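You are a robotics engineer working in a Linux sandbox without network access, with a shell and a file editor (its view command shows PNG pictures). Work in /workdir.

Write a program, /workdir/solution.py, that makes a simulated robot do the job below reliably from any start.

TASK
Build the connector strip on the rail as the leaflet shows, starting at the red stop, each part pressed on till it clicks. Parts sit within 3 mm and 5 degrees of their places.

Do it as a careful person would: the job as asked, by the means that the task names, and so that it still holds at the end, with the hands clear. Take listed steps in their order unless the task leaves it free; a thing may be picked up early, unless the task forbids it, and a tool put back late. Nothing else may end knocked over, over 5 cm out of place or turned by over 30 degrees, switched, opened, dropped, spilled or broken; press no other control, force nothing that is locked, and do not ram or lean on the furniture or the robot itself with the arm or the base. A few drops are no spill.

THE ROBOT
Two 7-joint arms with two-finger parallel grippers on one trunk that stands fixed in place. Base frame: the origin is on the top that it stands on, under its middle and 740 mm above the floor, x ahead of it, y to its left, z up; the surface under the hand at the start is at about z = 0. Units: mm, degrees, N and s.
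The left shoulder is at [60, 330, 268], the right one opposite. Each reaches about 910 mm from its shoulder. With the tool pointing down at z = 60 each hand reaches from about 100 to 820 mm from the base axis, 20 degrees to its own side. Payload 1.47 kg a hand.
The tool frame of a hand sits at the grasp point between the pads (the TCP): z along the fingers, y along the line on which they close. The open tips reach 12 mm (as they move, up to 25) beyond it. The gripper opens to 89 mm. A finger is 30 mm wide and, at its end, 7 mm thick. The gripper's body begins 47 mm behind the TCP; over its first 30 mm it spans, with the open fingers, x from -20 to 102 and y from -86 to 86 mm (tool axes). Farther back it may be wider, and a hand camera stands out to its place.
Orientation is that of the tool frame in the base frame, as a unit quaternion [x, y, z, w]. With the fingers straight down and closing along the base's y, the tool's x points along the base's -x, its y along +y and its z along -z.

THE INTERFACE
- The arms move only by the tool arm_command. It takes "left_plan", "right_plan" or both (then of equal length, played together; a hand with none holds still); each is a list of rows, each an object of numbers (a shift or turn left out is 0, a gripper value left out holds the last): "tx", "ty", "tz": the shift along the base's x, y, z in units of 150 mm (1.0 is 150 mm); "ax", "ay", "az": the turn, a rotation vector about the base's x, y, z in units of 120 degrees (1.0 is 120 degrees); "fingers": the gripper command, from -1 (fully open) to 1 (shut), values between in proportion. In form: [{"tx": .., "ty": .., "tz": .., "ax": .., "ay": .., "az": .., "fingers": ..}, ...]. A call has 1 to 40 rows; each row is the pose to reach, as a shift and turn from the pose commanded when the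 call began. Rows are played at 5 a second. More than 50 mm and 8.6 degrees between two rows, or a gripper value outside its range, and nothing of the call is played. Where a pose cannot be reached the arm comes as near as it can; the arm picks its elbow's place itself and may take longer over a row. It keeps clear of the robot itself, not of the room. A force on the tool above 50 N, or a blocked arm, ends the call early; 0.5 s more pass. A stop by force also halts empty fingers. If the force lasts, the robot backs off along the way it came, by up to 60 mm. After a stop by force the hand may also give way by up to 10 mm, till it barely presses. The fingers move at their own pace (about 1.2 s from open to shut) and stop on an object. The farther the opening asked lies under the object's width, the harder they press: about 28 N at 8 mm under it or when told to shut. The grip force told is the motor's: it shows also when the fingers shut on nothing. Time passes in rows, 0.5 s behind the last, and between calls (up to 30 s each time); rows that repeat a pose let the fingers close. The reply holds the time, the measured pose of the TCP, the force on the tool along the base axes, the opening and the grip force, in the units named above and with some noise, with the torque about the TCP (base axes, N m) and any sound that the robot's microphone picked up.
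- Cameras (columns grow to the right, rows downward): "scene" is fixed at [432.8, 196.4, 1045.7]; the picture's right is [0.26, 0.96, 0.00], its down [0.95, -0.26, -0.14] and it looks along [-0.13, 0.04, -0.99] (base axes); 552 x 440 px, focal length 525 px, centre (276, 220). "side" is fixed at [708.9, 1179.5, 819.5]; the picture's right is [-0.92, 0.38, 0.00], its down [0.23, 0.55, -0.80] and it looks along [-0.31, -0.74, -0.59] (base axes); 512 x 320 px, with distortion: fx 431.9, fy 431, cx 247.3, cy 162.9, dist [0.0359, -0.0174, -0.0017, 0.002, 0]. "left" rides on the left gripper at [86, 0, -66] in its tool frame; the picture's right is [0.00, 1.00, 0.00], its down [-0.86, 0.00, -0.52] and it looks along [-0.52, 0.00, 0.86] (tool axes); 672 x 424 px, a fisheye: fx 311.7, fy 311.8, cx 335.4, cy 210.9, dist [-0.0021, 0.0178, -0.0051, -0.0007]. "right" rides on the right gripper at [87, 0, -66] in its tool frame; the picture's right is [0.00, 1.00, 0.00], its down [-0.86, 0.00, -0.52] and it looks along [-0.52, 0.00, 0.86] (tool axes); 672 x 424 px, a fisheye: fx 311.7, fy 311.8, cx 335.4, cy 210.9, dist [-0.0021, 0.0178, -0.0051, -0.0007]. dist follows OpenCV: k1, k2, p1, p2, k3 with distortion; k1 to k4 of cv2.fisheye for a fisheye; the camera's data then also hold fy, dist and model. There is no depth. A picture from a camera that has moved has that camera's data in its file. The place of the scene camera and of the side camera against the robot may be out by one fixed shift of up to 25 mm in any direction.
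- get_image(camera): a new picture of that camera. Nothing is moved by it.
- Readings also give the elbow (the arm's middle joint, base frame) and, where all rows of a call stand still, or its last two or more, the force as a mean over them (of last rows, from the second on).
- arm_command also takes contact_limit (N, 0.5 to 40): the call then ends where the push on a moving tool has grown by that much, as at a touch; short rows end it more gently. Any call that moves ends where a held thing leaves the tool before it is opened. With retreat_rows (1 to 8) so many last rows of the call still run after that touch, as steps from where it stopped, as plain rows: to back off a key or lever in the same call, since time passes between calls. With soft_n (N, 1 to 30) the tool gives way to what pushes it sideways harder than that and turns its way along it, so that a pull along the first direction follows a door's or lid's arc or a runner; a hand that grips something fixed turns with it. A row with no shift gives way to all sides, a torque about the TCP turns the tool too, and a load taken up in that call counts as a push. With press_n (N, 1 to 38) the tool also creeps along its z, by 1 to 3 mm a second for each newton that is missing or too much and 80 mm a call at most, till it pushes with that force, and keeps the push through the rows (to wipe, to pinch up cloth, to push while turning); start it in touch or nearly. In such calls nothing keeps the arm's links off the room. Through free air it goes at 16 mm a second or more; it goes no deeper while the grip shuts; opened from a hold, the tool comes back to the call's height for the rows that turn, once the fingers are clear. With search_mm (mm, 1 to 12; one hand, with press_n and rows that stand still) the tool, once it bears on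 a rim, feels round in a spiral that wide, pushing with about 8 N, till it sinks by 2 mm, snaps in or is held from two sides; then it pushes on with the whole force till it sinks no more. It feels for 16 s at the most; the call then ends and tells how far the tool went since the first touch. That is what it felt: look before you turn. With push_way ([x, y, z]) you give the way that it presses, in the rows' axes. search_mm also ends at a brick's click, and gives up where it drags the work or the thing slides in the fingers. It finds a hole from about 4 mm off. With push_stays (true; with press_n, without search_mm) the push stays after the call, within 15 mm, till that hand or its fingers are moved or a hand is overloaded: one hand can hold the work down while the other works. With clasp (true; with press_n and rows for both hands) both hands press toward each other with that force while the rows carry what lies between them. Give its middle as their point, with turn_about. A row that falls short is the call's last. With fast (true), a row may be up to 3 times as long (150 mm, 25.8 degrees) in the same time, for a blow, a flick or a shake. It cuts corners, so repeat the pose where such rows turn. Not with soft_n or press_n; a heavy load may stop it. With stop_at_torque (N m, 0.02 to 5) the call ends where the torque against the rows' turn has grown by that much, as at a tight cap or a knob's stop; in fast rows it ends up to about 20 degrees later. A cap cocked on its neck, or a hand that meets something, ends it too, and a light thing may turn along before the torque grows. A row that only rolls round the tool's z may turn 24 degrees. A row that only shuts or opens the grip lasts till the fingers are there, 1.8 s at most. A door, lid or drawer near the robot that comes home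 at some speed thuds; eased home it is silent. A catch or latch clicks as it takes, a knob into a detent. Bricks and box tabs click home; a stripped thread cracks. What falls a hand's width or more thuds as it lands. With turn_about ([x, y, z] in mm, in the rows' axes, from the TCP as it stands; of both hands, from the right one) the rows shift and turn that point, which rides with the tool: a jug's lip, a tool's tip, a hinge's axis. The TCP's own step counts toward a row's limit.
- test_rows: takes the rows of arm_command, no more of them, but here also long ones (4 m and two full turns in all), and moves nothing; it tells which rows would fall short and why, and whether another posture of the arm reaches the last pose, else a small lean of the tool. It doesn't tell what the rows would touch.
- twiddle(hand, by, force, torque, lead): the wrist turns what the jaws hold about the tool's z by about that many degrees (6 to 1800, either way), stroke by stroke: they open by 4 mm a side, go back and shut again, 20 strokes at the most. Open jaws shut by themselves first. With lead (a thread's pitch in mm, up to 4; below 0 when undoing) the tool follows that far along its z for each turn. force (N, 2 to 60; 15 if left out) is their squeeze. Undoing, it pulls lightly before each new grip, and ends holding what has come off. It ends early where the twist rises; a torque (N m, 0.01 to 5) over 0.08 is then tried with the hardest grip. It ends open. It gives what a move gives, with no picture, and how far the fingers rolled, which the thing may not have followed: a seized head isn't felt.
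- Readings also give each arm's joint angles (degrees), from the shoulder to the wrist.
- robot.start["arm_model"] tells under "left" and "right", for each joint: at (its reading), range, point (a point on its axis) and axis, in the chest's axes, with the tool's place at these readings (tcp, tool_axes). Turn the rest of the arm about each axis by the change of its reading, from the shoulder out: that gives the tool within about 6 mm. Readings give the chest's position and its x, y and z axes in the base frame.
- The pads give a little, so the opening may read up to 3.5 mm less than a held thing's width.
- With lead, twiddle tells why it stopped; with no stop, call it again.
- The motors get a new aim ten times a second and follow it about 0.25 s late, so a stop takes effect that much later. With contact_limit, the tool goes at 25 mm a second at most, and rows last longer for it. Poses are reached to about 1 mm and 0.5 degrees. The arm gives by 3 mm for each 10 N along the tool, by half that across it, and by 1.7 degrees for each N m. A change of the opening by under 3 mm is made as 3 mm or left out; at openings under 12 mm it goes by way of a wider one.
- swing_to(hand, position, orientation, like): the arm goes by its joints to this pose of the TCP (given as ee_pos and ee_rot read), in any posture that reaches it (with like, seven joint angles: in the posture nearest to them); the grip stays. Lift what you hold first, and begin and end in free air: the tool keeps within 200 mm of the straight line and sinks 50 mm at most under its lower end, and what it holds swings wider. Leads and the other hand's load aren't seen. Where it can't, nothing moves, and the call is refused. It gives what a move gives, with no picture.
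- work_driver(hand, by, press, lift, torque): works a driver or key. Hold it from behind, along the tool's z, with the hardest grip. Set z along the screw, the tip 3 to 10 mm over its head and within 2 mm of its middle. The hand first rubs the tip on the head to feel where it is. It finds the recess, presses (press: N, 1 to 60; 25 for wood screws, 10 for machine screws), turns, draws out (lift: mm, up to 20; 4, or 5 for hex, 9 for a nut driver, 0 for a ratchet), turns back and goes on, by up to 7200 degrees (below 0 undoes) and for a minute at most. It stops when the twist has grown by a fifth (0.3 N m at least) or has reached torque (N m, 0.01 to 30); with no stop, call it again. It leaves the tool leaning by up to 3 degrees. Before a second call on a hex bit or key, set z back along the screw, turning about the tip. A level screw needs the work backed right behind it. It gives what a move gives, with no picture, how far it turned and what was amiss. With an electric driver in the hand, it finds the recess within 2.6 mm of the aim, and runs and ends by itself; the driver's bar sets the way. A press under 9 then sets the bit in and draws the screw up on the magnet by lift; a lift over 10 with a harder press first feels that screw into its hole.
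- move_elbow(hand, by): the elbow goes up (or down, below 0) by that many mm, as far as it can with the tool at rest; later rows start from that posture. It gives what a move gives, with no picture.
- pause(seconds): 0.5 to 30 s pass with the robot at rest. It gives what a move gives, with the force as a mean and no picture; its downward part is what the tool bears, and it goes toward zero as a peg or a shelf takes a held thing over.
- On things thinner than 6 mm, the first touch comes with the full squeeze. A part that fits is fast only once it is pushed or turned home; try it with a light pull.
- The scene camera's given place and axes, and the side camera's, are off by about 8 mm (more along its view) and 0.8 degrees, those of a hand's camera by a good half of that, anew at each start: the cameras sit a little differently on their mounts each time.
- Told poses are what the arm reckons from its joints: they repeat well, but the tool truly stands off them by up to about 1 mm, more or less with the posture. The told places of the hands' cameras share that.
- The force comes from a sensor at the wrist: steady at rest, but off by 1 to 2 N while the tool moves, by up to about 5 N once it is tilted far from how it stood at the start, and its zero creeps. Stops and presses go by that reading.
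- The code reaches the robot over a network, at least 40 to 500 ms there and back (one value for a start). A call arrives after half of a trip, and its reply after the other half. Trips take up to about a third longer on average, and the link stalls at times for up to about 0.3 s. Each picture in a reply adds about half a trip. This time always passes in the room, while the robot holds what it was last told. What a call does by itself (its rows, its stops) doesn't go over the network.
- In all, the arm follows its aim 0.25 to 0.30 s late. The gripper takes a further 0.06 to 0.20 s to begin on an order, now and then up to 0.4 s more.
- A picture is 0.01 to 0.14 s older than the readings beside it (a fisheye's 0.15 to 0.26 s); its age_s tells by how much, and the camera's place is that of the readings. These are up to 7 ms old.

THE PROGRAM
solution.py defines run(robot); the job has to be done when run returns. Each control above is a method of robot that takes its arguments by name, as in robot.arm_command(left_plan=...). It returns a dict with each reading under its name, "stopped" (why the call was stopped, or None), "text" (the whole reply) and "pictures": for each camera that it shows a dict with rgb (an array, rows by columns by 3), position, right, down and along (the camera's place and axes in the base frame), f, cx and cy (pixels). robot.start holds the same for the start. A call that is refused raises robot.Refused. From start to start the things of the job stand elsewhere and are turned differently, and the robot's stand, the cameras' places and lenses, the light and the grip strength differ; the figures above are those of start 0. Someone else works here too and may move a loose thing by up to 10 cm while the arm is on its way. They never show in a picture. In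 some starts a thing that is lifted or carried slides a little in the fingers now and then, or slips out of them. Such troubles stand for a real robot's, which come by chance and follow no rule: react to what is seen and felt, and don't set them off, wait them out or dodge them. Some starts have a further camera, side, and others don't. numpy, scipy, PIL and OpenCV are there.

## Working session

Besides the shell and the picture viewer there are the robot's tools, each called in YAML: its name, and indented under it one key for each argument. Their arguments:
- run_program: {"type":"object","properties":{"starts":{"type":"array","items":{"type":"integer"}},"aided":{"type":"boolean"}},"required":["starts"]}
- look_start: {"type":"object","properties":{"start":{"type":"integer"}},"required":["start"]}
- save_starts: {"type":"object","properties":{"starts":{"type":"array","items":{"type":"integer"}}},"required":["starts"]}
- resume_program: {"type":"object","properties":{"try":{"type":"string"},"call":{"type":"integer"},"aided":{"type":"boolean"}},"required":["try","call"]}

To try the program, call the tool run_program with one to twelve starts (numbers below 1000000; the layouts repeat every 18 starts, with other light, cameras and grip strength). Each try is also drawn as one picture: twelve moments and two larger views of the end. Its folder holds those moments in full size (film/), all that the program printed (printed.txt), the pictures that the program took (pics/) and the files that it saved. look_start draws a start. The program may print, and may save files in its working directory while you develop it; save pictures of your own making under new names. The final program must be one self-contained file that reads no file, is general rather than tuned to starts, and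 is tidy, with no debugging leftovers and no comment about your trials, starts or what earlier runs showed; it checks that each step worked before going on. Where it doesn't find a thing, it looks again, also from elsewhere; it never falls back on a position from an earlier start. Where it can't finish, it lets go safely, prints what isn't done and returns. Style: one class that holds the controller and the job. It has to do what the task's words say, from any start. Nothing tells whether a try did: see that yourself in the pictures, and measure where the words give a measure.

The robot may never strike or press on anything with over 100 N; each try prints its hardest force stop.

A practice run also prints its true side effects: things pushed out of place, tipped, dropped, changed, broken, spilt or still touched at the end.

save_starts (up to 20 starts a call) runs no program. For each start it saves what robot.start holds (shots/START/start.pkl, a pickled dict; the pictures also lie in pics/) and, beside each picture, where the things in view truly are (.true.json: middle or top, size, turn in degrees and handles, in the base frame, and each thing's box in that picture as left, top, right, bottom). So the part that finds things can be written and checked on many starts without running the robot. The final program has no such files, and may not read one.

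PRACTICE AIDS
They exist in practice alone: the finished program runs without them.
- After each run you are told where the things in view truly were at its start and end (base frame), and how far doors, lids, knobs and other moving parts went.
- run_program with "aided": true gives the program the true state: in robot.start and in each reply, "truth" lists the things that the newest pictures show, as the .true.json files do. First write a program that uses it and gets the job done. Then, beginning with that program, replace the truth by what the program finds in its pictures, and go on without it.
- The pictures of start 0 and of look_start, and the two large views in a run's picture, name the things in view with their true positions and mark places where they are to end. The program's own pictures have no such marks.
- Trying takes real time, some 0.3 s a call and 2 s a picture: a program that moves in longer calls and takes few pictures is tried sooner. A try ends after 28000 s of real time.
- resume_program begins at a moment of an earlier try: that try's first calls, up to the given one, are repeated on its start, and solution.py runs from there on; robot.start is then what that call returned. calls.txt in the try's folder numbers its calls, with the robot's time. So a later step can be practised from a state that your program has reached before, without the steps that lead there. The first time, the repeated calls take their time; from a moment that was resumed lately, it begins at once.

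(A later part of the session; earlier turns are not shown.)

```bash
cd /workdir && ls && wc -l src/*.py dev/*.py && cat src/10_head.py
```

```text
__pycache__
dev
main.py
pics
runs
shots
solution.py
src
start0
tmp
  267 src/10_head.py
  406 src/20_vision.py
   46 src/25_grips.py
  302 src/30_class.py
  231 src/35_look.py
   87 src/40_grasp.py
   54 dev/cam.py
   32 dev/dbg.py
   62 dev/ex.py
   38 dev/kin.py
    4 dev/mk.py
   14 dev/mont.py
   23 dev/rec.py
   50 dev/sim.py
 1616 total
"""Builds the connector strip of the leaflet on the mounting rail.

Lengths are in mm and poses are 4 x 4 matrices. The rail's frame has x along the rail, away
from the red stop, and z up from the bench. A part's frame has x across its width, y through
its thickness and z up from the tips of its feet or pins.
"""
import itertools
from types import SimpleNamespace as Record

import cv2
import numpy as np
from scipy.optimize import least_squares
from scipy.spatial.transform import Rotation

HANDS = ("left", "right")
FULL_OPENING = 88.8
UP = np.array([0.0, 0.0, 1.0])
HOVER = 75  # the hand comes to every grip from so far above it
GAPE = 12  # the fingers open so much wider than the part
SHORT_OF_SLOT = 5  # a part is let go so far above its rest in the holder

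# Balls round the right arm standing straight up: link, place from the shoulder, radius.
ARM_BALLS = np.array([
    (1, 0, 0, -60, 56), (1, 0, 0, 0, 60), (2, 0, 60, 0, 62), (2, 0, 60, 60, 60),
    (2, 0, 48, 115, 58), (2, 0, 10, 160, 58), (3, 0, 0, 205, 55), (3, 22, 0, 252, 56),
    (3, 52, 5, 293, 58), (4, 52, -58, 293, 58), (4, 20, -58, 338, 56), (4, -18, -42, 385, 56),
    (4, -25, 0, 425, 50), (5, -25, 0, 475, 47), (5, -25, -18, 525, 48), (5, -25, -58, 575, 48),
    (5, -25, -62, 635, 52), (6, -25, 0, 635, 52), (6, -62, 0, 640, 50), (6, -101, 0, 640, 52),
    (6, -101, 0, 690, 48), (6, -101, 0, 730, 46)], float)
# Balls round the gripper's body and its camera, in the tool frame.
BODY_BALLS = np.array([
    (0, -20, -120, 43), (0, 20, -120, 43), (0, -32, -90, 32), (0, 0, -90, 34), (0, 32, -90, 32),
    (0, -40, -64, 23), (0, -14, -64, 23), (0, 14, -64, 23), (0, 40, -64, 23),
    (88, 0, -70, 27), (66, 0, -98, 18), (46, 0, -122, 18)], float)
JOINT_ROOM = np.radians([[-166, 166], [-106, 108], [-150, 150], [10, 173], [-160, 160],
                         [-86, 166], [-159, 159]])


def mirrored(x0, x1, thickness, z0, z1):
    """Two boxes (x0, x1, y0, y1, z0, z1), one on each side of a part's middle."""
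    half = thickness / 2
    return [(x0, x1, -half, half, z0, z1), (-x1, -x0, -half, half, z0, z1)]


def centred(width, thickness, z0, z1):
    """One box on a part's middle."""
    return [(-width / 2, width / 2, -thickness / 2, thickness / 2, z0, z1)]


def shape(colour, boxes, slot=None):
    """A kind of part; its first box is its body. Some have a slot in the holder: its middle
    along the holder, its length and width, and the part's turn in it."""
    boxes = np.array(boxes, float)
    return Record(colour=colour, boxes=boxes, slot=slot, width=2 * boxes[:, 1].max(),
                  thickness=2 * boxes[:, 3].max(), height=boxes[:, 5].max())


TERMINAL = centred(54, 15, 9, 34.3) + centred(34, 15, 34.3, 51) + mirrored(17.9, 27, 15, 0, 9)
CLAMP = centred(50, 12, 9, 28) + centred(34, 12, 28, 44) + mirrored(17.9, 25, 12, 0, 9)
PARTITION = centred(56, 4, 9, 61) + mirrored(17.9, 28, 4, 0, 9)
LONG_BRIDGE = centred(42.8, 8, 12, 27) + centred(5, 3, 0, 12) + mirrored(12.9, 17.9, 3, 0, 12)
SHORT_BRIDGE = centred(27.4, 8, 12, 27) + mirrored(5.2, 10.2, 3, 0, 12)
TAG = centred(30, 11, 12, 30) + centred(3, 5, 0, 12)
SHAPES = {
    "end clamp": shape("black", CLAMP),
    "phase terminal": shape("pale", TERMINAL),
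    "neutral terminal": shape("blue", TERMINAL),
    "earth terminal": shape("green", TERMINAL),
    "partition plate": shape("orange", PARTITION, (-85.8, 5.6, 57.6, -90)),
    "red bridge": shape("red", LONG_BRIDGE, (-30.3, 37.4, 4.6, 0)),
    "blue bridge": shape("blue", SHORT_BRIDGE, (36.3, 22, 4.6, 0)),
    "marker tag": shape("pale", TAG, (88.8, 6.6, 4.6, -90)),
}

# The leaflet's steps: kind, middle along the rail, height of its lowest tips when it is home.
STEPS = [
    ("end clamp", -63.8, 17), ("phase terminal", -49.9, 17), ("phase terminal", -34.5, 17),
    ("phase terminal", -19.1, 17), ("partition plate", -9.2, 17),
    ("neutral terminal", 0.7, 17), ("neutral terminal", 16.1, 17), ("earth terminal", 31.5, 17),
    ("earth terminal", 46.9, 17), ("end clamp", 60.8, 17), ("red bridge", -34.5, 56),
    ("blue bridge", 8.4, 56), ("marker tag", 60.8, 49)]

# The fixtures, as boxes in their own frames.
PLATE = (-110, 110, -45.8, 40.2, 0, 6)
RAIL = (-70, 92, -17.5, 17.5, 6, 26)
STOP = (-85, -70, -22, 22, 6, 37)
PLATE_SCREWS = np.array([(x, y, 9.0) for x in (-100.2, 100.2) for y in (-35.3, 29.7)])
HOLDER = (-101, 101, -34.5, 34.5, 0, 15)
HOLDER_LUGS = (-114, 114, -9, 9, 0, 5)
SLOT_FLOOR = 3
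LEAFLET = (-214, 214, -4, 190, -150, 304)  # leaning back about its front edge
LEAFLET_LEAN = 28
# In the rail's frame: the bench top's edges, and the wall, the rack and the next bench.
BENCH = (-600, 590, -310, 490)
SURROUNDINGS = [(-3000, 3000, 470, 3000, 0, 2000), (-3000, -640, 40, 3000, 0, 2000),
                (610, 3000, 335, 3000, 0, 2000), (680, 3000, -300, 3000, 0, 280)]


def shift(x, y=0.0, z=0.0):
    pose = np.eye(4)
    pose[:3, 3] = x if np.ndim(x) else (x, y, z)
    return pose


def turn(axis, degrees):
    """A turn about "x", "y", "z" or a unit vector."""
    axis = np.eye(3)["xyz".index(axis)] if isinstance(axis, str) else np.asarray(axis)
    pose = np.eye(4)
    pose[:3, :3] = rotations(axis, np.radians(degrees))
    return pose


def rotations(axis, angles):
    cross = np.array([[0, -axis[2], axis[1]], [axis[2], 0, -axis[0]], [-axis[1], axis[0], 0]])
    angles = np.asarray(angles)[..., None, None]
    return np.eye(3) + np.sin(angles) * cross + (1 - np.cos(angles)) * (cross @ cross)


def frame(x, z, origin=(0, 0, 0)):
    pose = shift(np.asarray(origin, float))
    pose[:3, :3] = np.column_stack([x, np.cross(z, x), z])
    return pose


def carry(pose, points):
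    """Points of a frame, or of a stack of frames, in the frame that holds it."""
    points = np.asarray(points, float)
    moved = points @ np.swapaxes(pose[..., :3, :3], -1, -2)
    return moved + (pose[..., :3, 3] if pose.ndim == 2 else pose[..., None, :3, 3])


def difference(start, goal):
    """The shift and the rotation vector (degrees) from one pose to another."""
    rotation = Rotation.from_matrix(goal[:3, :3] @ start[:3, :3].T)
    return goal[:3, 3] - start[:3, 3], rotation.as_rotvec(degrees=True)


def corners(boxes):
    boxes = np.reshape(boxes, (-1, 3, 2))
    picks = np.array(list(itertools.product((0, 1), repeat=3)))
    return boxes[:, np.arange(3), picks]


def solids(boxes, pose=np.eye(4), radius=0.0):
    """Rounded boxes as rows: the map into each box (12), its half sizes (3) and the radius."""
    boxes = np.reshape(boxes, (-1, 3, 2)).astype(float)
    maps = np.tile(np.linalg.inv(pose)[:3], (len(boxes), 1, 1))
    maps[:, :, 3] -= boxes.mean(2)
    return np.column_stack([maps.reshape(-1, 12), np.ptp(boxes, axis=2) / 2,
                            np.broadcast_to(radius, len(boxes))]).astype(np.float32)


NOTHING = solids(np.zeros((0, 6)))


def distance(points, things):
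    """From each point to the nearest of the solids; below zero inside of one."""
    flat = points.reshape(-1, 3).astype(np.float32)
    result = np.empty(len(flat), np.float32)
    for at in range(0, len(flat), 4096):
        chunk = flat[at:at + 4096].T
        out = [np.abs(things[:, 4 * i:4 * i + 3] @ chunk + things[:, 4 * i + 3, None])
               - things[:, 12 + i, None] for i in range(3)]
        inside = np.minimum(np.maximum(np.maximum(out[0], out[1]), out[2]), 0)
        outside = np.sqrt(sum(np.maximum(side, 0) ** 2 for side in out))
        result[at:at + 4096] = (outside + inside - things[:, 15, None]).min(0)
    return result.reshape(points.shape[:-1])


def tip_reach(opening):
    """How far the finger tips stand out beyond the TCP."""
    return np.sqrt(55.0 ** 2 - (opening / 2 - 9) ** 2) - 30


def finger_balls(opening):
    """Balls (x, y, z, radius) that fill both fingers, in the tool frame."""
    balls = [(x, 3.5, z, 3.5) for x in (-11.5, -4, 4, 11.5) for z in (-3.5, -10.5, -17.5)]
    balls += [(x, y, z, 0) for x in (-15, 0, 15) for y, z in ((0, 0), (7, 0), (0, -12), (9, -20))]
    balls += [(x, 8, z, 9) for x in (-7, 7) for z in (-30, -42)]
    balls += [(0, 16, -58, 18), (0, 24, -76, 19)]
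    balls = np.array(balls, float) + (0, opening / 2, tip_reach(opening), 0)
    return np.vstack([balls, balls * (1, -1, 1, 1)])


def make_arm(model, chest, side):
    """An arm's joint axes, tool and balls with all joints at zero; side is 1 for the right."""
    points = np.array(model["point"], float) + chest
    axes = np.array(model["axis"], float)
    axes /= np.linalg.norm(axes, axis=1)[:, None]
    tool = shift(np.array(model["tcp"]) + chest)
    tool[:3, :3] = Rotation.from_matrix(np.transpose(model["tool_axes"])).as_matrix()
    for joint, angle in enumerate(model["at"]):
        back = shift(points[joint]) @ turn(axes[joint], -angle) @ shift(-points[joint])
        points[joint + 1:] = carry(back, points[joint + 1:])
        axes[joint + 1:] = axes[joint + 1:] @ back[:3, :3].T
        tool = back @ tool
    return Record(points=points, axes=axes, tool=tool, shoulder=points[0],
                  balls=points[0] + ARM_BALLS[:, 1:4] * (1, side, 1))


def link_poses(arm, joints):
    """For rows of joint angles (radians): how each of the seven links has moved from zero."""
    joints = np.atleast_2d(joints)
    poses = np.tile(np.eye(4), (len(joints), 7, 1, 1))
    for joint in range(7):
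        rotation = rotations(arm.axes[joint], joints[:, joint])
        poses[:, joint, :3, :3] = rotation
        poses[:, joint, :3, 3] = arm.points[joint] - rotation @ arm.points[joint]
        if joint:
            poses[:, joint] = poses[:, joint - 1] @ poses[:, joint]
    return poses


def tool_poses(arm, joints):
    return link_poses(arm, joints)[:, 6] @ arm.tool


def solve_joints(arm, goals, joints, weights=np.ones(7), rounds=14):
    """Least joint motion from the given rows to the goals, and whether each got there."""
    joints = np.array(np.atleast_2d(joints))
    for _ in range(rounds):
        links = link_poses(arm, joints)
        tool = links[:, 6] @ arm.tool
        twist = np.cross(tool[:, :3, :3], goals[..., :3, :3], axis=-2).sum(-1) / 2
        error = np.hstack([(goals[..., :3, 3] - tool[:, :3, 3]) / 300, twist])
        size = np.linalg.norm(error, axis=1)
        if size.max() < 2e-4:
            break
        axes = np.einsum("njab,jb->nja", links[..., :3, :3], arm.axes)
        points = np.einsum("njab,jb->nja", links[..., :3, :3], arm.points) + links[..., :3, 3]
        levers = np.cross(axes, tool[:, None, :3, 3] - points) / 300
        columns = np.concatenate([levers, axes], 2) * weights[:, None]
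        normal = np.swapaxes(columns, 1, 2) @ columns + 2e-4 * np.eye(6)
        error *= np.minimum(1, 0.35 / np.maximum(size, 1e-9))[:, None]
        joints += weights * (columns @ np.linalg.solve(normal, error[..., None]))[..., 0]
    facing = (tool[:, :3, :3] * goals[..., :3, :3]).sum((-1, -2)) > 2
    return joints, (size < 1e-3) & facing


def postures(arm, goals, swivels):
    """Joint rows that reach the goals, by swivel (third joint) and wrist side; and their goals."""
    index, swivel, wrist = (a.ravel() for a in np.meshgrid(
        np.arange(len(goals)), np.radians(swivels), (1, -1), indexing="ij"))
    goals, side = goals[index], arm.axes[0, 2]
    out = goals[:, :3, 3] - 246 * goals[:, :3, 2] - arm.shoulder
    level = np.maximum(np.hypot(out[:, 0], out[:, 1]) - 50 * np.abs(goals[:, 2, 2]), 60)
    span = np.clip(np.hypot(level, out[:, 2]), 130, 635)
    upper, fore = 297.7, 351.2
    joints = np.zeros((len(goals), 7))
    joints[:, 1] = (np.arctan2(level, out[:, 2]) - 0.177
                    - np.arccos((upper ** 2 + span ** 2 - fore ** 2) / (2 * upper * span)))
    joints[:, 2] = swivel
    joints[:, 3] = 0.4 + np.arccos((span ** 2 - upper ** 2 - fore ** 2) / (2 * upper * fore))
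    centre = carry(link_poses(arm, joints)[:, 3], arm.points[5:6])[:, 0] - arm.shoulder
    joints[:, 0] = side * (np.arctan2(out[:, 1], out[:, 0]) - np.arctan2(centre[:, 1], centre[:, 0]))
    rest = np.swapaxes(link_poses(arm, joints)[:, 3, :3, :3], 1, 2) @ goals[:, :3, :3] @ arm.tool[:3, :3].T
    joints[:, 4] = side * np.arctan2(wrist * rest[:, 1, 2], wrist * rest[:, 0, 2])
    joints[:, 5] = arm.axes[5, 1] * wrist * np.arccos(np.clip(rest[:, 2, 2], -1, 1))
    joints[:, 6] = side * np.arctan2(wrist * rest[:, 2, 1], -wrist * rest[:, 2, 0])
    joints, reached = solve_joints(arm, goals, joints, np.array([1, 1, 0, 1, 1, 1, 1.0]), 18)
    joints = (joints + np.pi) % (2 * np.pi) - np.pi
    keep = reached & within_limits(joints)
    return joints[keep], index[keep]


def within_limits(joints):
    return ((joints > JOINT_ROOM[:, 0]) & (joints < JOINT_ROOM[:, 1])).all(-1)
```

```bash
cd /workdir && cat src/20_vision.py src/25_grips.py
```

```text
# Colours as (log red/green, log blue/green). Neutral is split by brightness into pale and black.
TINTS = {"mat": (-1.05, -0.25), "pale": (0, 0), "blue": (-1.0, 0.6), "green": (-0.85, -1.2),
         "yellow": (0.1, -1.4), "orange": (0.7, -1.6), "copper": (0.65, -0.65), "red": (1.4, 0)}
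COLOURS = list(TINTS) + ["black", "hidden"]
HIDDEN = COLOURS.index("hidden")
# What else shows on a part beside its own colour: pins, labels, shade.
ALSO = {"black": [], "pale": [], "blue": ["copper", "orange", "yellow"], "green": ["yellow"],
        "orange": ["copper", "yellow"], "red": ["copper", "orange", "yellow"]}


def make_view(picture, mount=np.eye(4)):
    """A picture with its camera, and for each pixel how much it looks like each colour."""
    told = shift(np.array(picture["position"], float))
    told[:3, :3] = Rotation.from_matrix(
        np.column_stack([picture["right"], picture["down"], picture["along"]])).as_matrix()
    rgb = np.asarray(picture["rgb"])[..., :3].astype(np.float32)
    logs = np.log(cv2.GaussianBlur(rgb, (0, 0), 0.6) + 8)
    warm, cold = logs[..., 0] - logs[..., 1], logs[..., 2] - logs[..., 1]
    gaps = np.array([(warm - a) ** 2 + (cold - b) ** 2 for a, b in TINTS.values()])
    shares = np.exp(np.maximum((gaps.min(0) - gaps) * 4, -30))
    shares /= shares.sum(0)
    mat = shares[0] > 0.9
    level = np.percentile(logs[..., 1][mat], 60) if mat.sum() > 500 else 4.7
    dark = 1 / (1 + np.exp((logs[..., 1] - level + 0.55) * 10))
    shares = np.concatenate([shares, (shares[1] * dark)[None]])
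    shares[1] *= 1 - dark
    return Record(told=told, pose=told @ mount, rgb=rgb, shares=shares,
                  labels=shares.argmax(0).astype(np.uint8),
                  focal=np.array([picture["f"], picture.get("fy", picture["f"])], float),
                  centre=np.array([picture["cx"], picture["cy"]], float),
                  dist=np.r_[picture.get("dist", []), np.zeros(5)],
                  fisheye=picture.get("model") == "fisheye", screens=NOTHING)


def project(view, points, pose=None):
    """Pixels of points in the base frame; far outside the picture for those behind the lens."""
    pose = view.pose if pose is None else pose
    local = (points - pose[:3, 3]) @ pose[:3, :3]
    k, side = view.dist, np.hypot(local[..., 0], local[..., 1]) + 1e-9
    angle = np.arctan2(side, local[..., 2])
    if view.fisheye:
        square = angle ** 2
        radius = angle * (1 + square * (k[0] + square * (k[1] + square * (k[2] + square * k[3]))))
    else:
        radius = np.tan(np.minimum(angle, 0.8))
        radius = radius * (1 + radius ** 2 * (k[0] + radius ** 2 * k[1]))
    radius = np.where(angle < (1.4 if view.fisheye else 0.8), radius, 5.0)
    return view.centre + view.focal * local[..., :2] * (radius / side)[..., None]


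def rays(view, pixels):
    """Unit directions in the base frame through pixels."""
    plane = (np.asarray(pixels, float) - view.centre) / view.focal
    seen, k = np.linalg.norm(plane, axis=-1) + 1e-9, view.dist
    true = seen
    for _ in range(3):
        square = true ** 2
        true = seen / (1 + square * (k[0] + square * (k[1] + view.fisheye * square * (k[2] + square * k[3]))))
    angle = true if view.fisheye else np.arctan(true)
    local = np.concatenate([plane * (np.sin(angle) / seen)[..., None], np.cos(angle)[..., None]], -1)
    return local @ view.pose[:3, :3].T


def on_level(view, pixels, height):
    """Where the rays through pixels come down to a height."""
    ways = rays(view, pixels)
    return view.pose[:3, 3] + ways * ((height - view.pose[2, 3]) / np.minimum(ways[..., 2], -0.02))[..., None]


def in_picture(view, pixels, border=2):
    inside = ((pixels > border) & (pixels < np.array(view.labels.shape[::-1]) - 1 - border)).all(-1)
    return inside & (np.linalg.norm((pixels - view.centre) / view.focal, axis=-1) < 1.02)


def labels_at(view, points):
    pixels = project(view, points)
    inside = in_picture(view, pixels)
    pixels = np.rint(pixels * inside[..., None]).astype(int)
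    return np.where(inside, view.labels[pixels[..., 1], pixels[..., 0]], HIDDEN)


def sample(image, pixels):
    pixels = pixels.astype(np.float32)
    return cv2.remap(image, pixels[..., 0], pixels[..., 1], cv2.INTER_LINEAR,
                     borderMode=cv2.BORDER_REPLICATE)


def blocked(eye, points, things, margin=0.0):
    """Whether the line from the eye to each point passes through one of the solids."""
    ways = (np.reshape(points, (-1, 3)) - eye).T.astype(np.float32)
    hit = np.zeros(ways.shape[1], bool)
    for thing in things:
        into, half, radius = thing[:12].reshape(3, 4), thing[12:15, None], thing[15]
        index = np.flatnonzero(~hit)
        start = (into[:, :3] @ eye + into[:, 3]).astype(np.float32)[:, None]
        way = into[:, :3] @ ways[:, index] + 1e-9
        middle, span = -start / way, (half + radius + margin) / np.abs(way)
        enter, leave = np.maximum((middle - span).max(0), 0), np.minimum((middle + span).min(0), 1)
        inside = enter < leave
        index, way, at = index[inside], way[:, inside], (enter + leave)[inside] / 2
        if radius:
            for _ in range(3):
                core = np.clip(start + way * at, -half, half)
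                at = np.clip(((core - start) * way).sum(0) / (way * way).sum(0), 0, 1)
            index = index[np.linalg.norm(start + way * at - core, axis=0) < radius + margin]
        hit[index] = True
    return hit.reshape(np.shape(points)[:-1])


def hide(view, things, colours=None, margin=0.0):
    """Marks what shows the solids instead of the bench as hidden, in these colours or in all."""
    chosen = [COLOURS.index(name) for name in colours or COLOURS[1:-1]]
    rows, columns = np.nonzero(np.isin(view.labels, chosen))
    points = on_level(view, np.column_stack([columns, rows]), 0)
    hit = blocked(view.pose[:3, 3], points, things, margin)
    view.labels[rows[hit], columns[hit]] = HIDDEN


def patch(x0, x1, y0, y1, z, spacing):
    """Points spread over a level rectangle."""
    xs, ys = (np.linspace(a, b, int((b - a) / spacing) + 1 + (b > a)) for a, b in ((x0, x1), (y0, y1)))
    return np.array([(x, y, z) for x in xs for y in ys], float)


def rim(x0, x1, y0, y1, z, out, spacing):
    """Points along a level rectangle's edge, by out outside of it."""
    sides = [(x0, x1, y0 - out, y0 - out), (x0, x1, y1 + out, y1 + out),
             (x0 - out, x0 - out, y0, y1), (x1 + out, x1 + out, y0, y1)]
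    return np.vstack([patch(*side, z, spacing) for side in sides])


def looks_of_fixtures():
    """For each fixture: groups of points on and round it, and the colours that they show."""
    neutral, face = ("pale", "black"), turn("x", 90 - LEAFLET_LEAN)
    print_colours = [name for name in COLOURS[1:-1]]
    return {
        "rail": [(rim(*PLATE[:4], 6, -3, 30), neutral), (rim(*PLATE[:4], 0, 6, 30), ("mat",)),
                 (patch(-82, -73, -16, 16, 37, 12), ("red",)),
                 (patch(-70, 70, -38, -38, 6, 20), ("pale",)),
                 (patch(-60, 85, 33, 33, 6, 20), ("black",))],
        "holder": [(rim(*HOLDER[:4], 15, -3, 25), ("pale", "orange")),
                   (rim(*HOLDER[:4], 8, 12, 25), ("mat",)),
                   (patch(-70, 90, -20, 20, 15, 20), ("pale",))],
        "leaflet": [(carry(face, patch(-190, 190, 25, 280, 0, 65)), print_colours),
                    (carry(face, patch(-200, 200, 7, 7, 0, 30)), ("pale",)),
                    (carry(face, patch(-203, 203, 10, 120, 0, 28)[np.r_[:5, -5:0]]), ("pale",)),
                    (patch(-200, 200, -8, -8, 0, 30), ("mat",)),
                    (carry(face, patch(-220, 220, 5, 45, 0, 12)[np.r_[:5, -5:0]]), ("mat",))]}


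def locate(views, groups, around, spread, random):
    """The level pose near a guess at which a fixture's points best show their colours, and
    the share of them that do. The spread is in x, y and degrees of the guess's frame."""
    points = np.vstack([group for group, _ in groups])
    table = np.vstack([np.tile([(name in colours) - 0.7 * (name not in colours) for name in COLOURS],
                               (len(group), 1)) / len(group) / len(groups) for group, colours in groups])
    table[:, HIDDEN] = 0

    def poses(rows):
        stack = np.tile(np.eye(4), (len(rows), 1, 1))
        stack[:, :3, :3], stack[:, :2, 3] = rotations(UP, np.radians(rows[:, 2])), rows[:, :2]
        return around @ stack

    def scores(rows):
        total = seen = 0
        for view in views:
            labels = labels_at(view, carry(poses(rows), points))
            total = total + table[np.arange(len(points)), labels]
            seen = seen + (labels != HIDDEN)
        return (total / np.maximum(seen, 1)).sum(1)

    rows = random.uniform(-1, 1, (int(np.clip(np.prod(spread) / 1200, 1500, 40000)), 3)) * spread
    for size in (14, 9, 6, 4, 2.5, 1.5, 1):
        marks = np.concatenate([scores(rows[at:at + 2000]) for at in range(0, len(rows), 2000)])
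        best = rows[np.argsort(-marks)[:int(8 + size * 6)]]
        rows = np.vstack([best, np.repeat(best, 14, 0)
                          + random.normal(0, size, (14 * len(best), 3)) * (1, 1, 0.5)])
    return poses(np.median(best, 0)[None])[0], marks.max()


MARK_PITCH = 0.25


def mark_grid(half_x, half_y):
    """Points of a level plane round its origin, as fine as marks are sought."""
    xs, ys = (np.arange(-count, count + 1) * MARK_PITCH
              for count in np.rint(np.array([half_x, half_y]) / MARK_PITCH))
    return np.stack([*np.meshgrid(xs, ys), np.zeros((len(ys), len(xs)))], -1)


def screw_mark():
    radius = np.linalg.norm(mark_grid(7, 7), axis=-1)
    return (radius < 4.5) - 0.4 * (radius < 1.6)


def slot_mark(length, width):
    return -1.0 * (np.abs(mark_grid(length / 2 + 4, width / 2 + 4)) < (length / 2, width / 2, 1)).all(-1)


def find_mark(view, pose, mark, within):
    """The point of a plane, near its origin, at which a pattern of light and dark shows; or None."""
    half = np.array(mark.shape[::-1]) // 2
    grid = carry(pose, mark_grid(*(half * MARK_PITCH + within)))
    if not in_picture(view, project(view, pose[:3, 3]), 14):
        return None
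    match = cv2.matchTemplate(sample(view.rgb[..., 0], project(view, grid)),
                              cv2.GaussianBlur(mark.astype(np.float32), (0, 0), 2), cv2.TM_CCOEFF_NORMED)
    row, column = np.unravel_index(match.argmax(), match.shape)
    if match.max() < 0.7 or min(row, column) == 0 or max(row, column) == len(match) - 1:
        return None
    fine = [(a - c) / (a - 2 * b + c) / 2
            for a, b, c in (match[row, column - 1:column + 2], match[row - 1:row + 2, column])]
    return grid[row + half[1], column + half[0]] + pose[:3, :2] @ fine * MARK_PITCH


def find_slots(view, holder):
    """The holder's exact pose from its empty slots, or None."""
    for pose in (holder, holder @ turn("z", 180)):
        slots = [SHAPES[kind].slot for kind in ("red bridge", "blue bridge", "marker tag")]
        found = [(along, find_mark(view, pose @ shift(along, 0, HOLDER[5]), slot_mark(length, width), 12))
                 for along, length, width, _ in slots]
        found = [(along, point) for along, point in found if point is not None]
        if len(found) >= 2:
            alongs, points = map(np.array, zip(*found))
            way = np.polyfit(alongs, points, 1)[0]
            if abs(np.linalg.norm(way) - 1) < 0.025:
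                way /= np.linalg.norm(way)
                return frame(way, UP, points.mean(0) - way * alongs.mean() - UP * HOLDER[5])
    return None


def nudge(values):
    """The pose of a small shift (mm) and turn (degrees)."""
    pose = shift(np.asarray(values[:3], float))
    pose[:3, :3] = Rotation.from_rotvec(values[3:], degrees=True).as_matrix()
    return pose


def adjust_mount(views, rail, random):
    """The camera's offset on its mount and the rail's pose that fit the plate's screws in all
    views; also the number of screws that were used and their mean miss in pixels."""
    guesses = [locate([view], looks_of_fixtures()["rail"], rail, (25, 25, 5), random)[0] for view in views]
    values, within = np.zeros(10), 9

    def poses(values):
        return nudge(values[:6]), rail @ nudge(np.r_[values[6:9], 0, 0, values[9]])

    def misses(values):
        mount, plate = poses(values)
        screws = carry(plate, PLATE_SCREWS)
        return np.concatenate([project(view, screws[at], view.told @ mount) - pixel
                               for view, at, pixel in seen] + [values[:6] / (20, 20, 20, 4, 4, 4), [plate[2, 3]]])

    for _ in range(2):
        seen = [(view, at, find_mark(view, guess @ shift(screw), screw_mark(), within))
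                for view, guess in zip(views, guesses) for at, screw in enumerate(PLATE_SCREWS)]
        seen = [(view, at, project(view, point)) for view, at, point in seen if point is not None]
        if len(seen) < 10:
            return np.eye(4), rail, 0, 0.0
        result = least_squares(misses, values, loss="cauchy")
        values, within = result.x, 3
        guesses = [view.pose @ np.linalg.inv(view.told @ poses(values)[0]) @ poses(values)[1] for view in views]
    errors = np.linalg.norm(result.fun[:-7].reshape(-1, 2), axis=1)
    return *poses(values), (errors < 2).sum(), np.minimum(errors, 2).mean()


def edge_points(boxes):
    """Points along the boxes' edges, and the normals of the two faces that meet there."""
    rows = []
    for box in np.reshape(boxes, (-1, 3, 2)):
        for along, first_end, second_end in itertools.product(range(3), (0, 1), (0, 1)):
            first, second = (along + 1) % 3, (along + 2) % 3
            low, high = box[along]
            for at in np.linspace(low + 1, high - 1, int((high - low) / 2)):
                row = np.zeros((3, 3))
                row[0, [along, first, second]] = at, box[first, first_end], box[second, second_end]
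                row[1, first], row[2, second] = 2 * first_end - 1, 2 * second_end - 1
                rows.append(row)
    return np.swapaxes(rows, 0, 1)


EDGES = {kind: edge_points(form.boxes) for kind, form in SHAPES.items()}


def outline(view, kind, pose):
    """Points of the part on its outline in this view, and the outward normals in the picture."""
    points, first, second = EDGES[kind]
    eye = carry(np.linalg.inv(pose), view.pose[:3, 3])
    toward = eye - points
    edge = ((toward * first).sum(1) > 0) != ((toward * second).sum(1) > 0)
    points, toward, along = points[edge], toward[edge], np.cross(first, second)[edge]
    out = np.cross(along, toward)
    out *= (np.sign((out * (first + second)[edge]).sum(1)) / np.linalg.norm(out, axis=1))[:, None]
    keep = ~blocked(eye, eye + 2 * (points + 0.8 * out - eye), solids(SHAPES[kind].boxes))
    pixels = project(view, carry(pose, points))
    keep &= in_picture(view, pixels, 4)
    keep &= ~blocked(view.pose[:3, 3], carry(pose, points + 0.8 * out), view.screens)
    tangents = (project(view, carry(pose, points + along)) - pixels)[:, ::-1] * (1, -1)
    outward = ((project(view, carry(pose, points + out)) - pixels) * tangents).sum(1)
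    normals = tangents * (np.sign(outward) / (np.linalg.norm(tangents, axis=1) + 1e-9))[:, None]
    return points[keep], normals[keep]


def own_colours(kind):
    colour = SHAPES[kind].colour
    return [COLOURS.index(name) for name in [colour] + ALSO[colour]]


def fit(views, kind, pose, freedom, axes=np.eye(4), reach=6.0):
    """Moves a part's outline onto the edges of its colour. The freedom says how far it may be
    off along and about the given axes (mm, degrees), the reach how far edges are sought (mm).
    Returns the pose and the share of the outline that lies on an edge."""
    pivot = frame(axes[:3, 0], axes[:3, 2], carry(pose, (0, 0, SHAPES[kind].height / 2)))
    within = np.linalg.inv(pivot) @ pose
    images = [view.shares[own_colours(kind)].sum(0) for view in views]
    values, support = np.zeros(7), 0.0
    prior = np.diag(1 / np.maximum(np.r_[freedom, 0.5], 1e-3) ** 2)
    for window in reach * np.array([1, 1, 0.7, 0.5, 0.35, 0.25, 0.2, 0.2]):
        poses = [pivot @ nudge(values[:6] + 0.1 * step) @ within for step in np.eye(7)[:, :6]]
        slopes, misses, weights = [], [], []
        for view, image in zip(views, images):
            points, normals = outline(view, kind, poses[6])
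            if len(points) < 8:
                continue
            pixels = project(view, carry(np.array(poses), points))
            scale = view.focal[0] / np.linalg.norm(pivot[:3, 3] - view.pose[:3, 3])
            limit = max(2.0, window * scale)
            steps = np.arange(-np.ceil(limit) - 2, np.ceil(limit) + 2.1, 0.5)
            profile = sample(image, pixels[6][:, None] + steps[:, None] * normals[:, None])
            drops = sum(profile[:, 4 - at:-4 - at] - np.roll(profile, -at, 1)[:, 4:-4]
                        for at in (1, 2, 3, 4)) / 4
            best = (drops * np.exp(-0.5 * (steps[4:-4] / limit) ** 2)).argmax(1)
            near = best[:, None] + np.arange(9)
            falls = np.maximum(-np.diff(np.take_along_axis(profile, near, 1)), 0) + 1e-6
            misses.append((falls * (steps[near[:, :-1]] + 0.25)).sum(1) / falls.sum(1) - values[6])
            slopes.append(np.column_stack([((pixels[:6] - pixels[6]) * normals).sum(2).T / 0.1,
                                           np.ones(len(points))]))
            strong = np.clip(drops[np.arange(len(best)), best] * 2.5 - 0.5, 0, 1)
            weights.append(strong / (1 + (misses[-1] / (0.4 * limit)) ** 2) ** 2)
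        if not slopes:
            return pose, 0.0
        slopes, misses, weights = np.vstack(slopes), np.hstack(misses), np.hstack(weights)
        support = np.mean((weights > 0.15) & (np.abs(misses) < 1.2))
        weighted = slopes.T * weights * 0.5
        values += np.linalg.solve(weighted @ slopes + prior, weighted @ misses - prior @ values)
    return pivot @ nudge(values[:6]) @ within, support


def silhouette(view, kind, pose, origin=(0, 0), size=None):
    """The part's mask in the picture, or in a window of it."""
    mask = np.zeros(size or view.labels.shape, np.uint8)
    for pixels in project(view, carry(pose, corners(SHAPES[kind].boxes))):
        cv2.fillConvexPoly(mask, cv2.convexHull(np.rint((pixels - origin) * 8).astype(np.int32)),
                           1, shift=3)
    return mask > 0


def resting_poses(kind):
    """How a part can lie or stand on the bench, with its middle over the origin: flat first."""
    form = SHAPES[kind]
    turns = [turn("x", 90), turn("y", 90), turn("x", 180)]
    turns += [np.eye(4)] * (form.slot is None)
    poses = []
    for pose in turns:
        points = carry(pose, corners(form.boxes).reshape(-1, 3))
        middle = (points.min(0) + points.max(0)) / 2
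        poses.append(shift(-middle[0], -middle[1], -points[:, 2].min()) @ pose)
    return poses


def middle_of(part):
    return carry(part.pose, (0, 0, SHAPES[part.kind].height / 2))


def match_blob(view, blob, kinds, floor=0.0):
    """The kind and resting pose that best cover a blob of pixels, and how well (0 to 1)."""
    rows, columns = np.nonzero(blob)
    centre = np.array([columns.mean(), rows.mean()])
    origin = np.maximum([columns.min() - 25, rows.min() - 25], 0)
    window = np.s_[origin[1]:rows.max() + 26, origin[0]:columns.max() + 26]
    blob, shown = blob[window], view.labels[window] != HIDDEN
    places = np.stack(np.meshgrid(*map(np.arange, blob.shape[::-1])), -1) + origin

    def overlap(kind, pose):
        mask = silhouette(view, kind, pose, origin, blob.shape)
        return (mask & blob).sum() / (((mask & shown) | blob).sum() + 0.3 * (mask & ~shown).sum())

    guesses = []
    for kind in kinds:
        for way, rest in enumerate(resting_poses(kind)):
            spot = on_level(view, centre, floor + middle_of(Record(kind=kind, pose=rest))[2])
            for yaw in range(0, 180 if way > 1 else 360, 15):
                pose = shift(spot[0], spot[1], floor) @ turn("z", yaw) @ rest
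                mask = silhouette(view, kind, pose, origin, blob.shape) & shown
                if mask.any():
                    pose = shift(spot - on_level(view, places[mask].mean(0), spot[2])) @ pose
                    guesses.append((overlap(kind, pose) - 0.03 * (way > 0), way, kind, pose))
    guesses.sort(key=lambda guess: -guess[0])
    results = []
    for _, way, kind, pose in guesses[:6]:
        pose, support = fit([view], kind, pose, (8, 8, 0, 0, 0, 15))
        mark = 0.65 * overlap(kind, pose) + 0.35 * support - 0.03 * (way > 0)
        results.append(Record(kind=kind, pose=pose, mark=mark))
    return max(results, key=lambda part: part.mark, default=None)


def seating_grips(kind):
    """The upright grips with which a part is pressed home, with the camera on either side.
    The fingers keep off the neighbour, which is toward the part's -y, or a bridge's -x."""
    form = SHAPES[kind]
    beside = (0, 16.6 - form.thickness / 2)
    if "bridge" in kind:
        across, width, spot = (1, 0, 0), form.thickness, (max(0, 17.5 - form.width / 2), 0, 15)
    elif kind == "partition plate":
        across, width, spot = (0, 1, 0), form.width, (0, 0, 42)
    elif kind == "marker tag":
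        across, width, spot = (0, 1, 0), form.width, (*beside, 15)
    else:
        across, width, spot = (0, 1, 0), 2 * form.boxes[1, 1], (*beside, form.boxes[1, 4] + 1.3)
    return [Record(tool=frame(side * np.array(across), -UP, spot) @ shift(0, 0, -tip_reach(width)),
                   width=width, cost=0.0) for side in (1, -1)]


def handling_grips(kind):
    """Grips on a part's edges that keep the fingers just off the bench when it lies on its -y
    face. Those that lean toward its head also let it be stood up."""
    form = SHAPES[kind]
    body, half = form.boxes[0], form.thickness / 2
    pinned = form.slot is not None and kind != "partition plate"
    low = 0 if pinned else body[4]
    choices = [(turn("x", -lean) @ frame((0, side, 0), -UP), 0, form.width, lean)
               for lean in (20, 25, 30, 45, 60, 75, 90, 105, 120, 135) for side in (1, -1)]
    choices += [(turn("z", tilt) @ frame((side, 0, 0), (0, -1, 0)), 2, form.height - low, 90 - abs(tilt))
                for tilt in (0, 15, -15, 30, -30, 45, -45) for side in (1, -1)]
    grips = []
    for (tool, axis, width, lean), lift in itertools.product(choices, (0, 3)):
        pad = carry(tool, patch(0, 22, -15, 15, 0, 1)[:, [1, 2, 0]] + (0, 0, tip_reach(width) - 22))
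        place = np.array([0, min(1.6, 0.6 * half) + lift - half - pad[:, 1].min(), 0])
        touching = pad[pad[:, 1] + place[1] < half]
        if not len(touching):
            continue
        place[0] = -touching[:, 0].mean()
        place[2] = (body[4:].mean() - touching[:, 2].mean() if axis == 0 else (form.height + low) / 2)
        if axis == 0 and lean <= 60:
            place[2] = max(place[2], (8 if pinned else 14 if form.slot else 2.5) - pad[:, 2].min())
        area = (touching[:, 2] + place[2] < body[5]).sum() if axis == 0 else len(touching)
        if area > min(25, form.thickness * 2):
            grips.append(Record(tool=shift(place) @ tool, width=width,
                                cost=0.3 * lift + (axis == 2) * 1.0 + 20 / area))
    return grips
```

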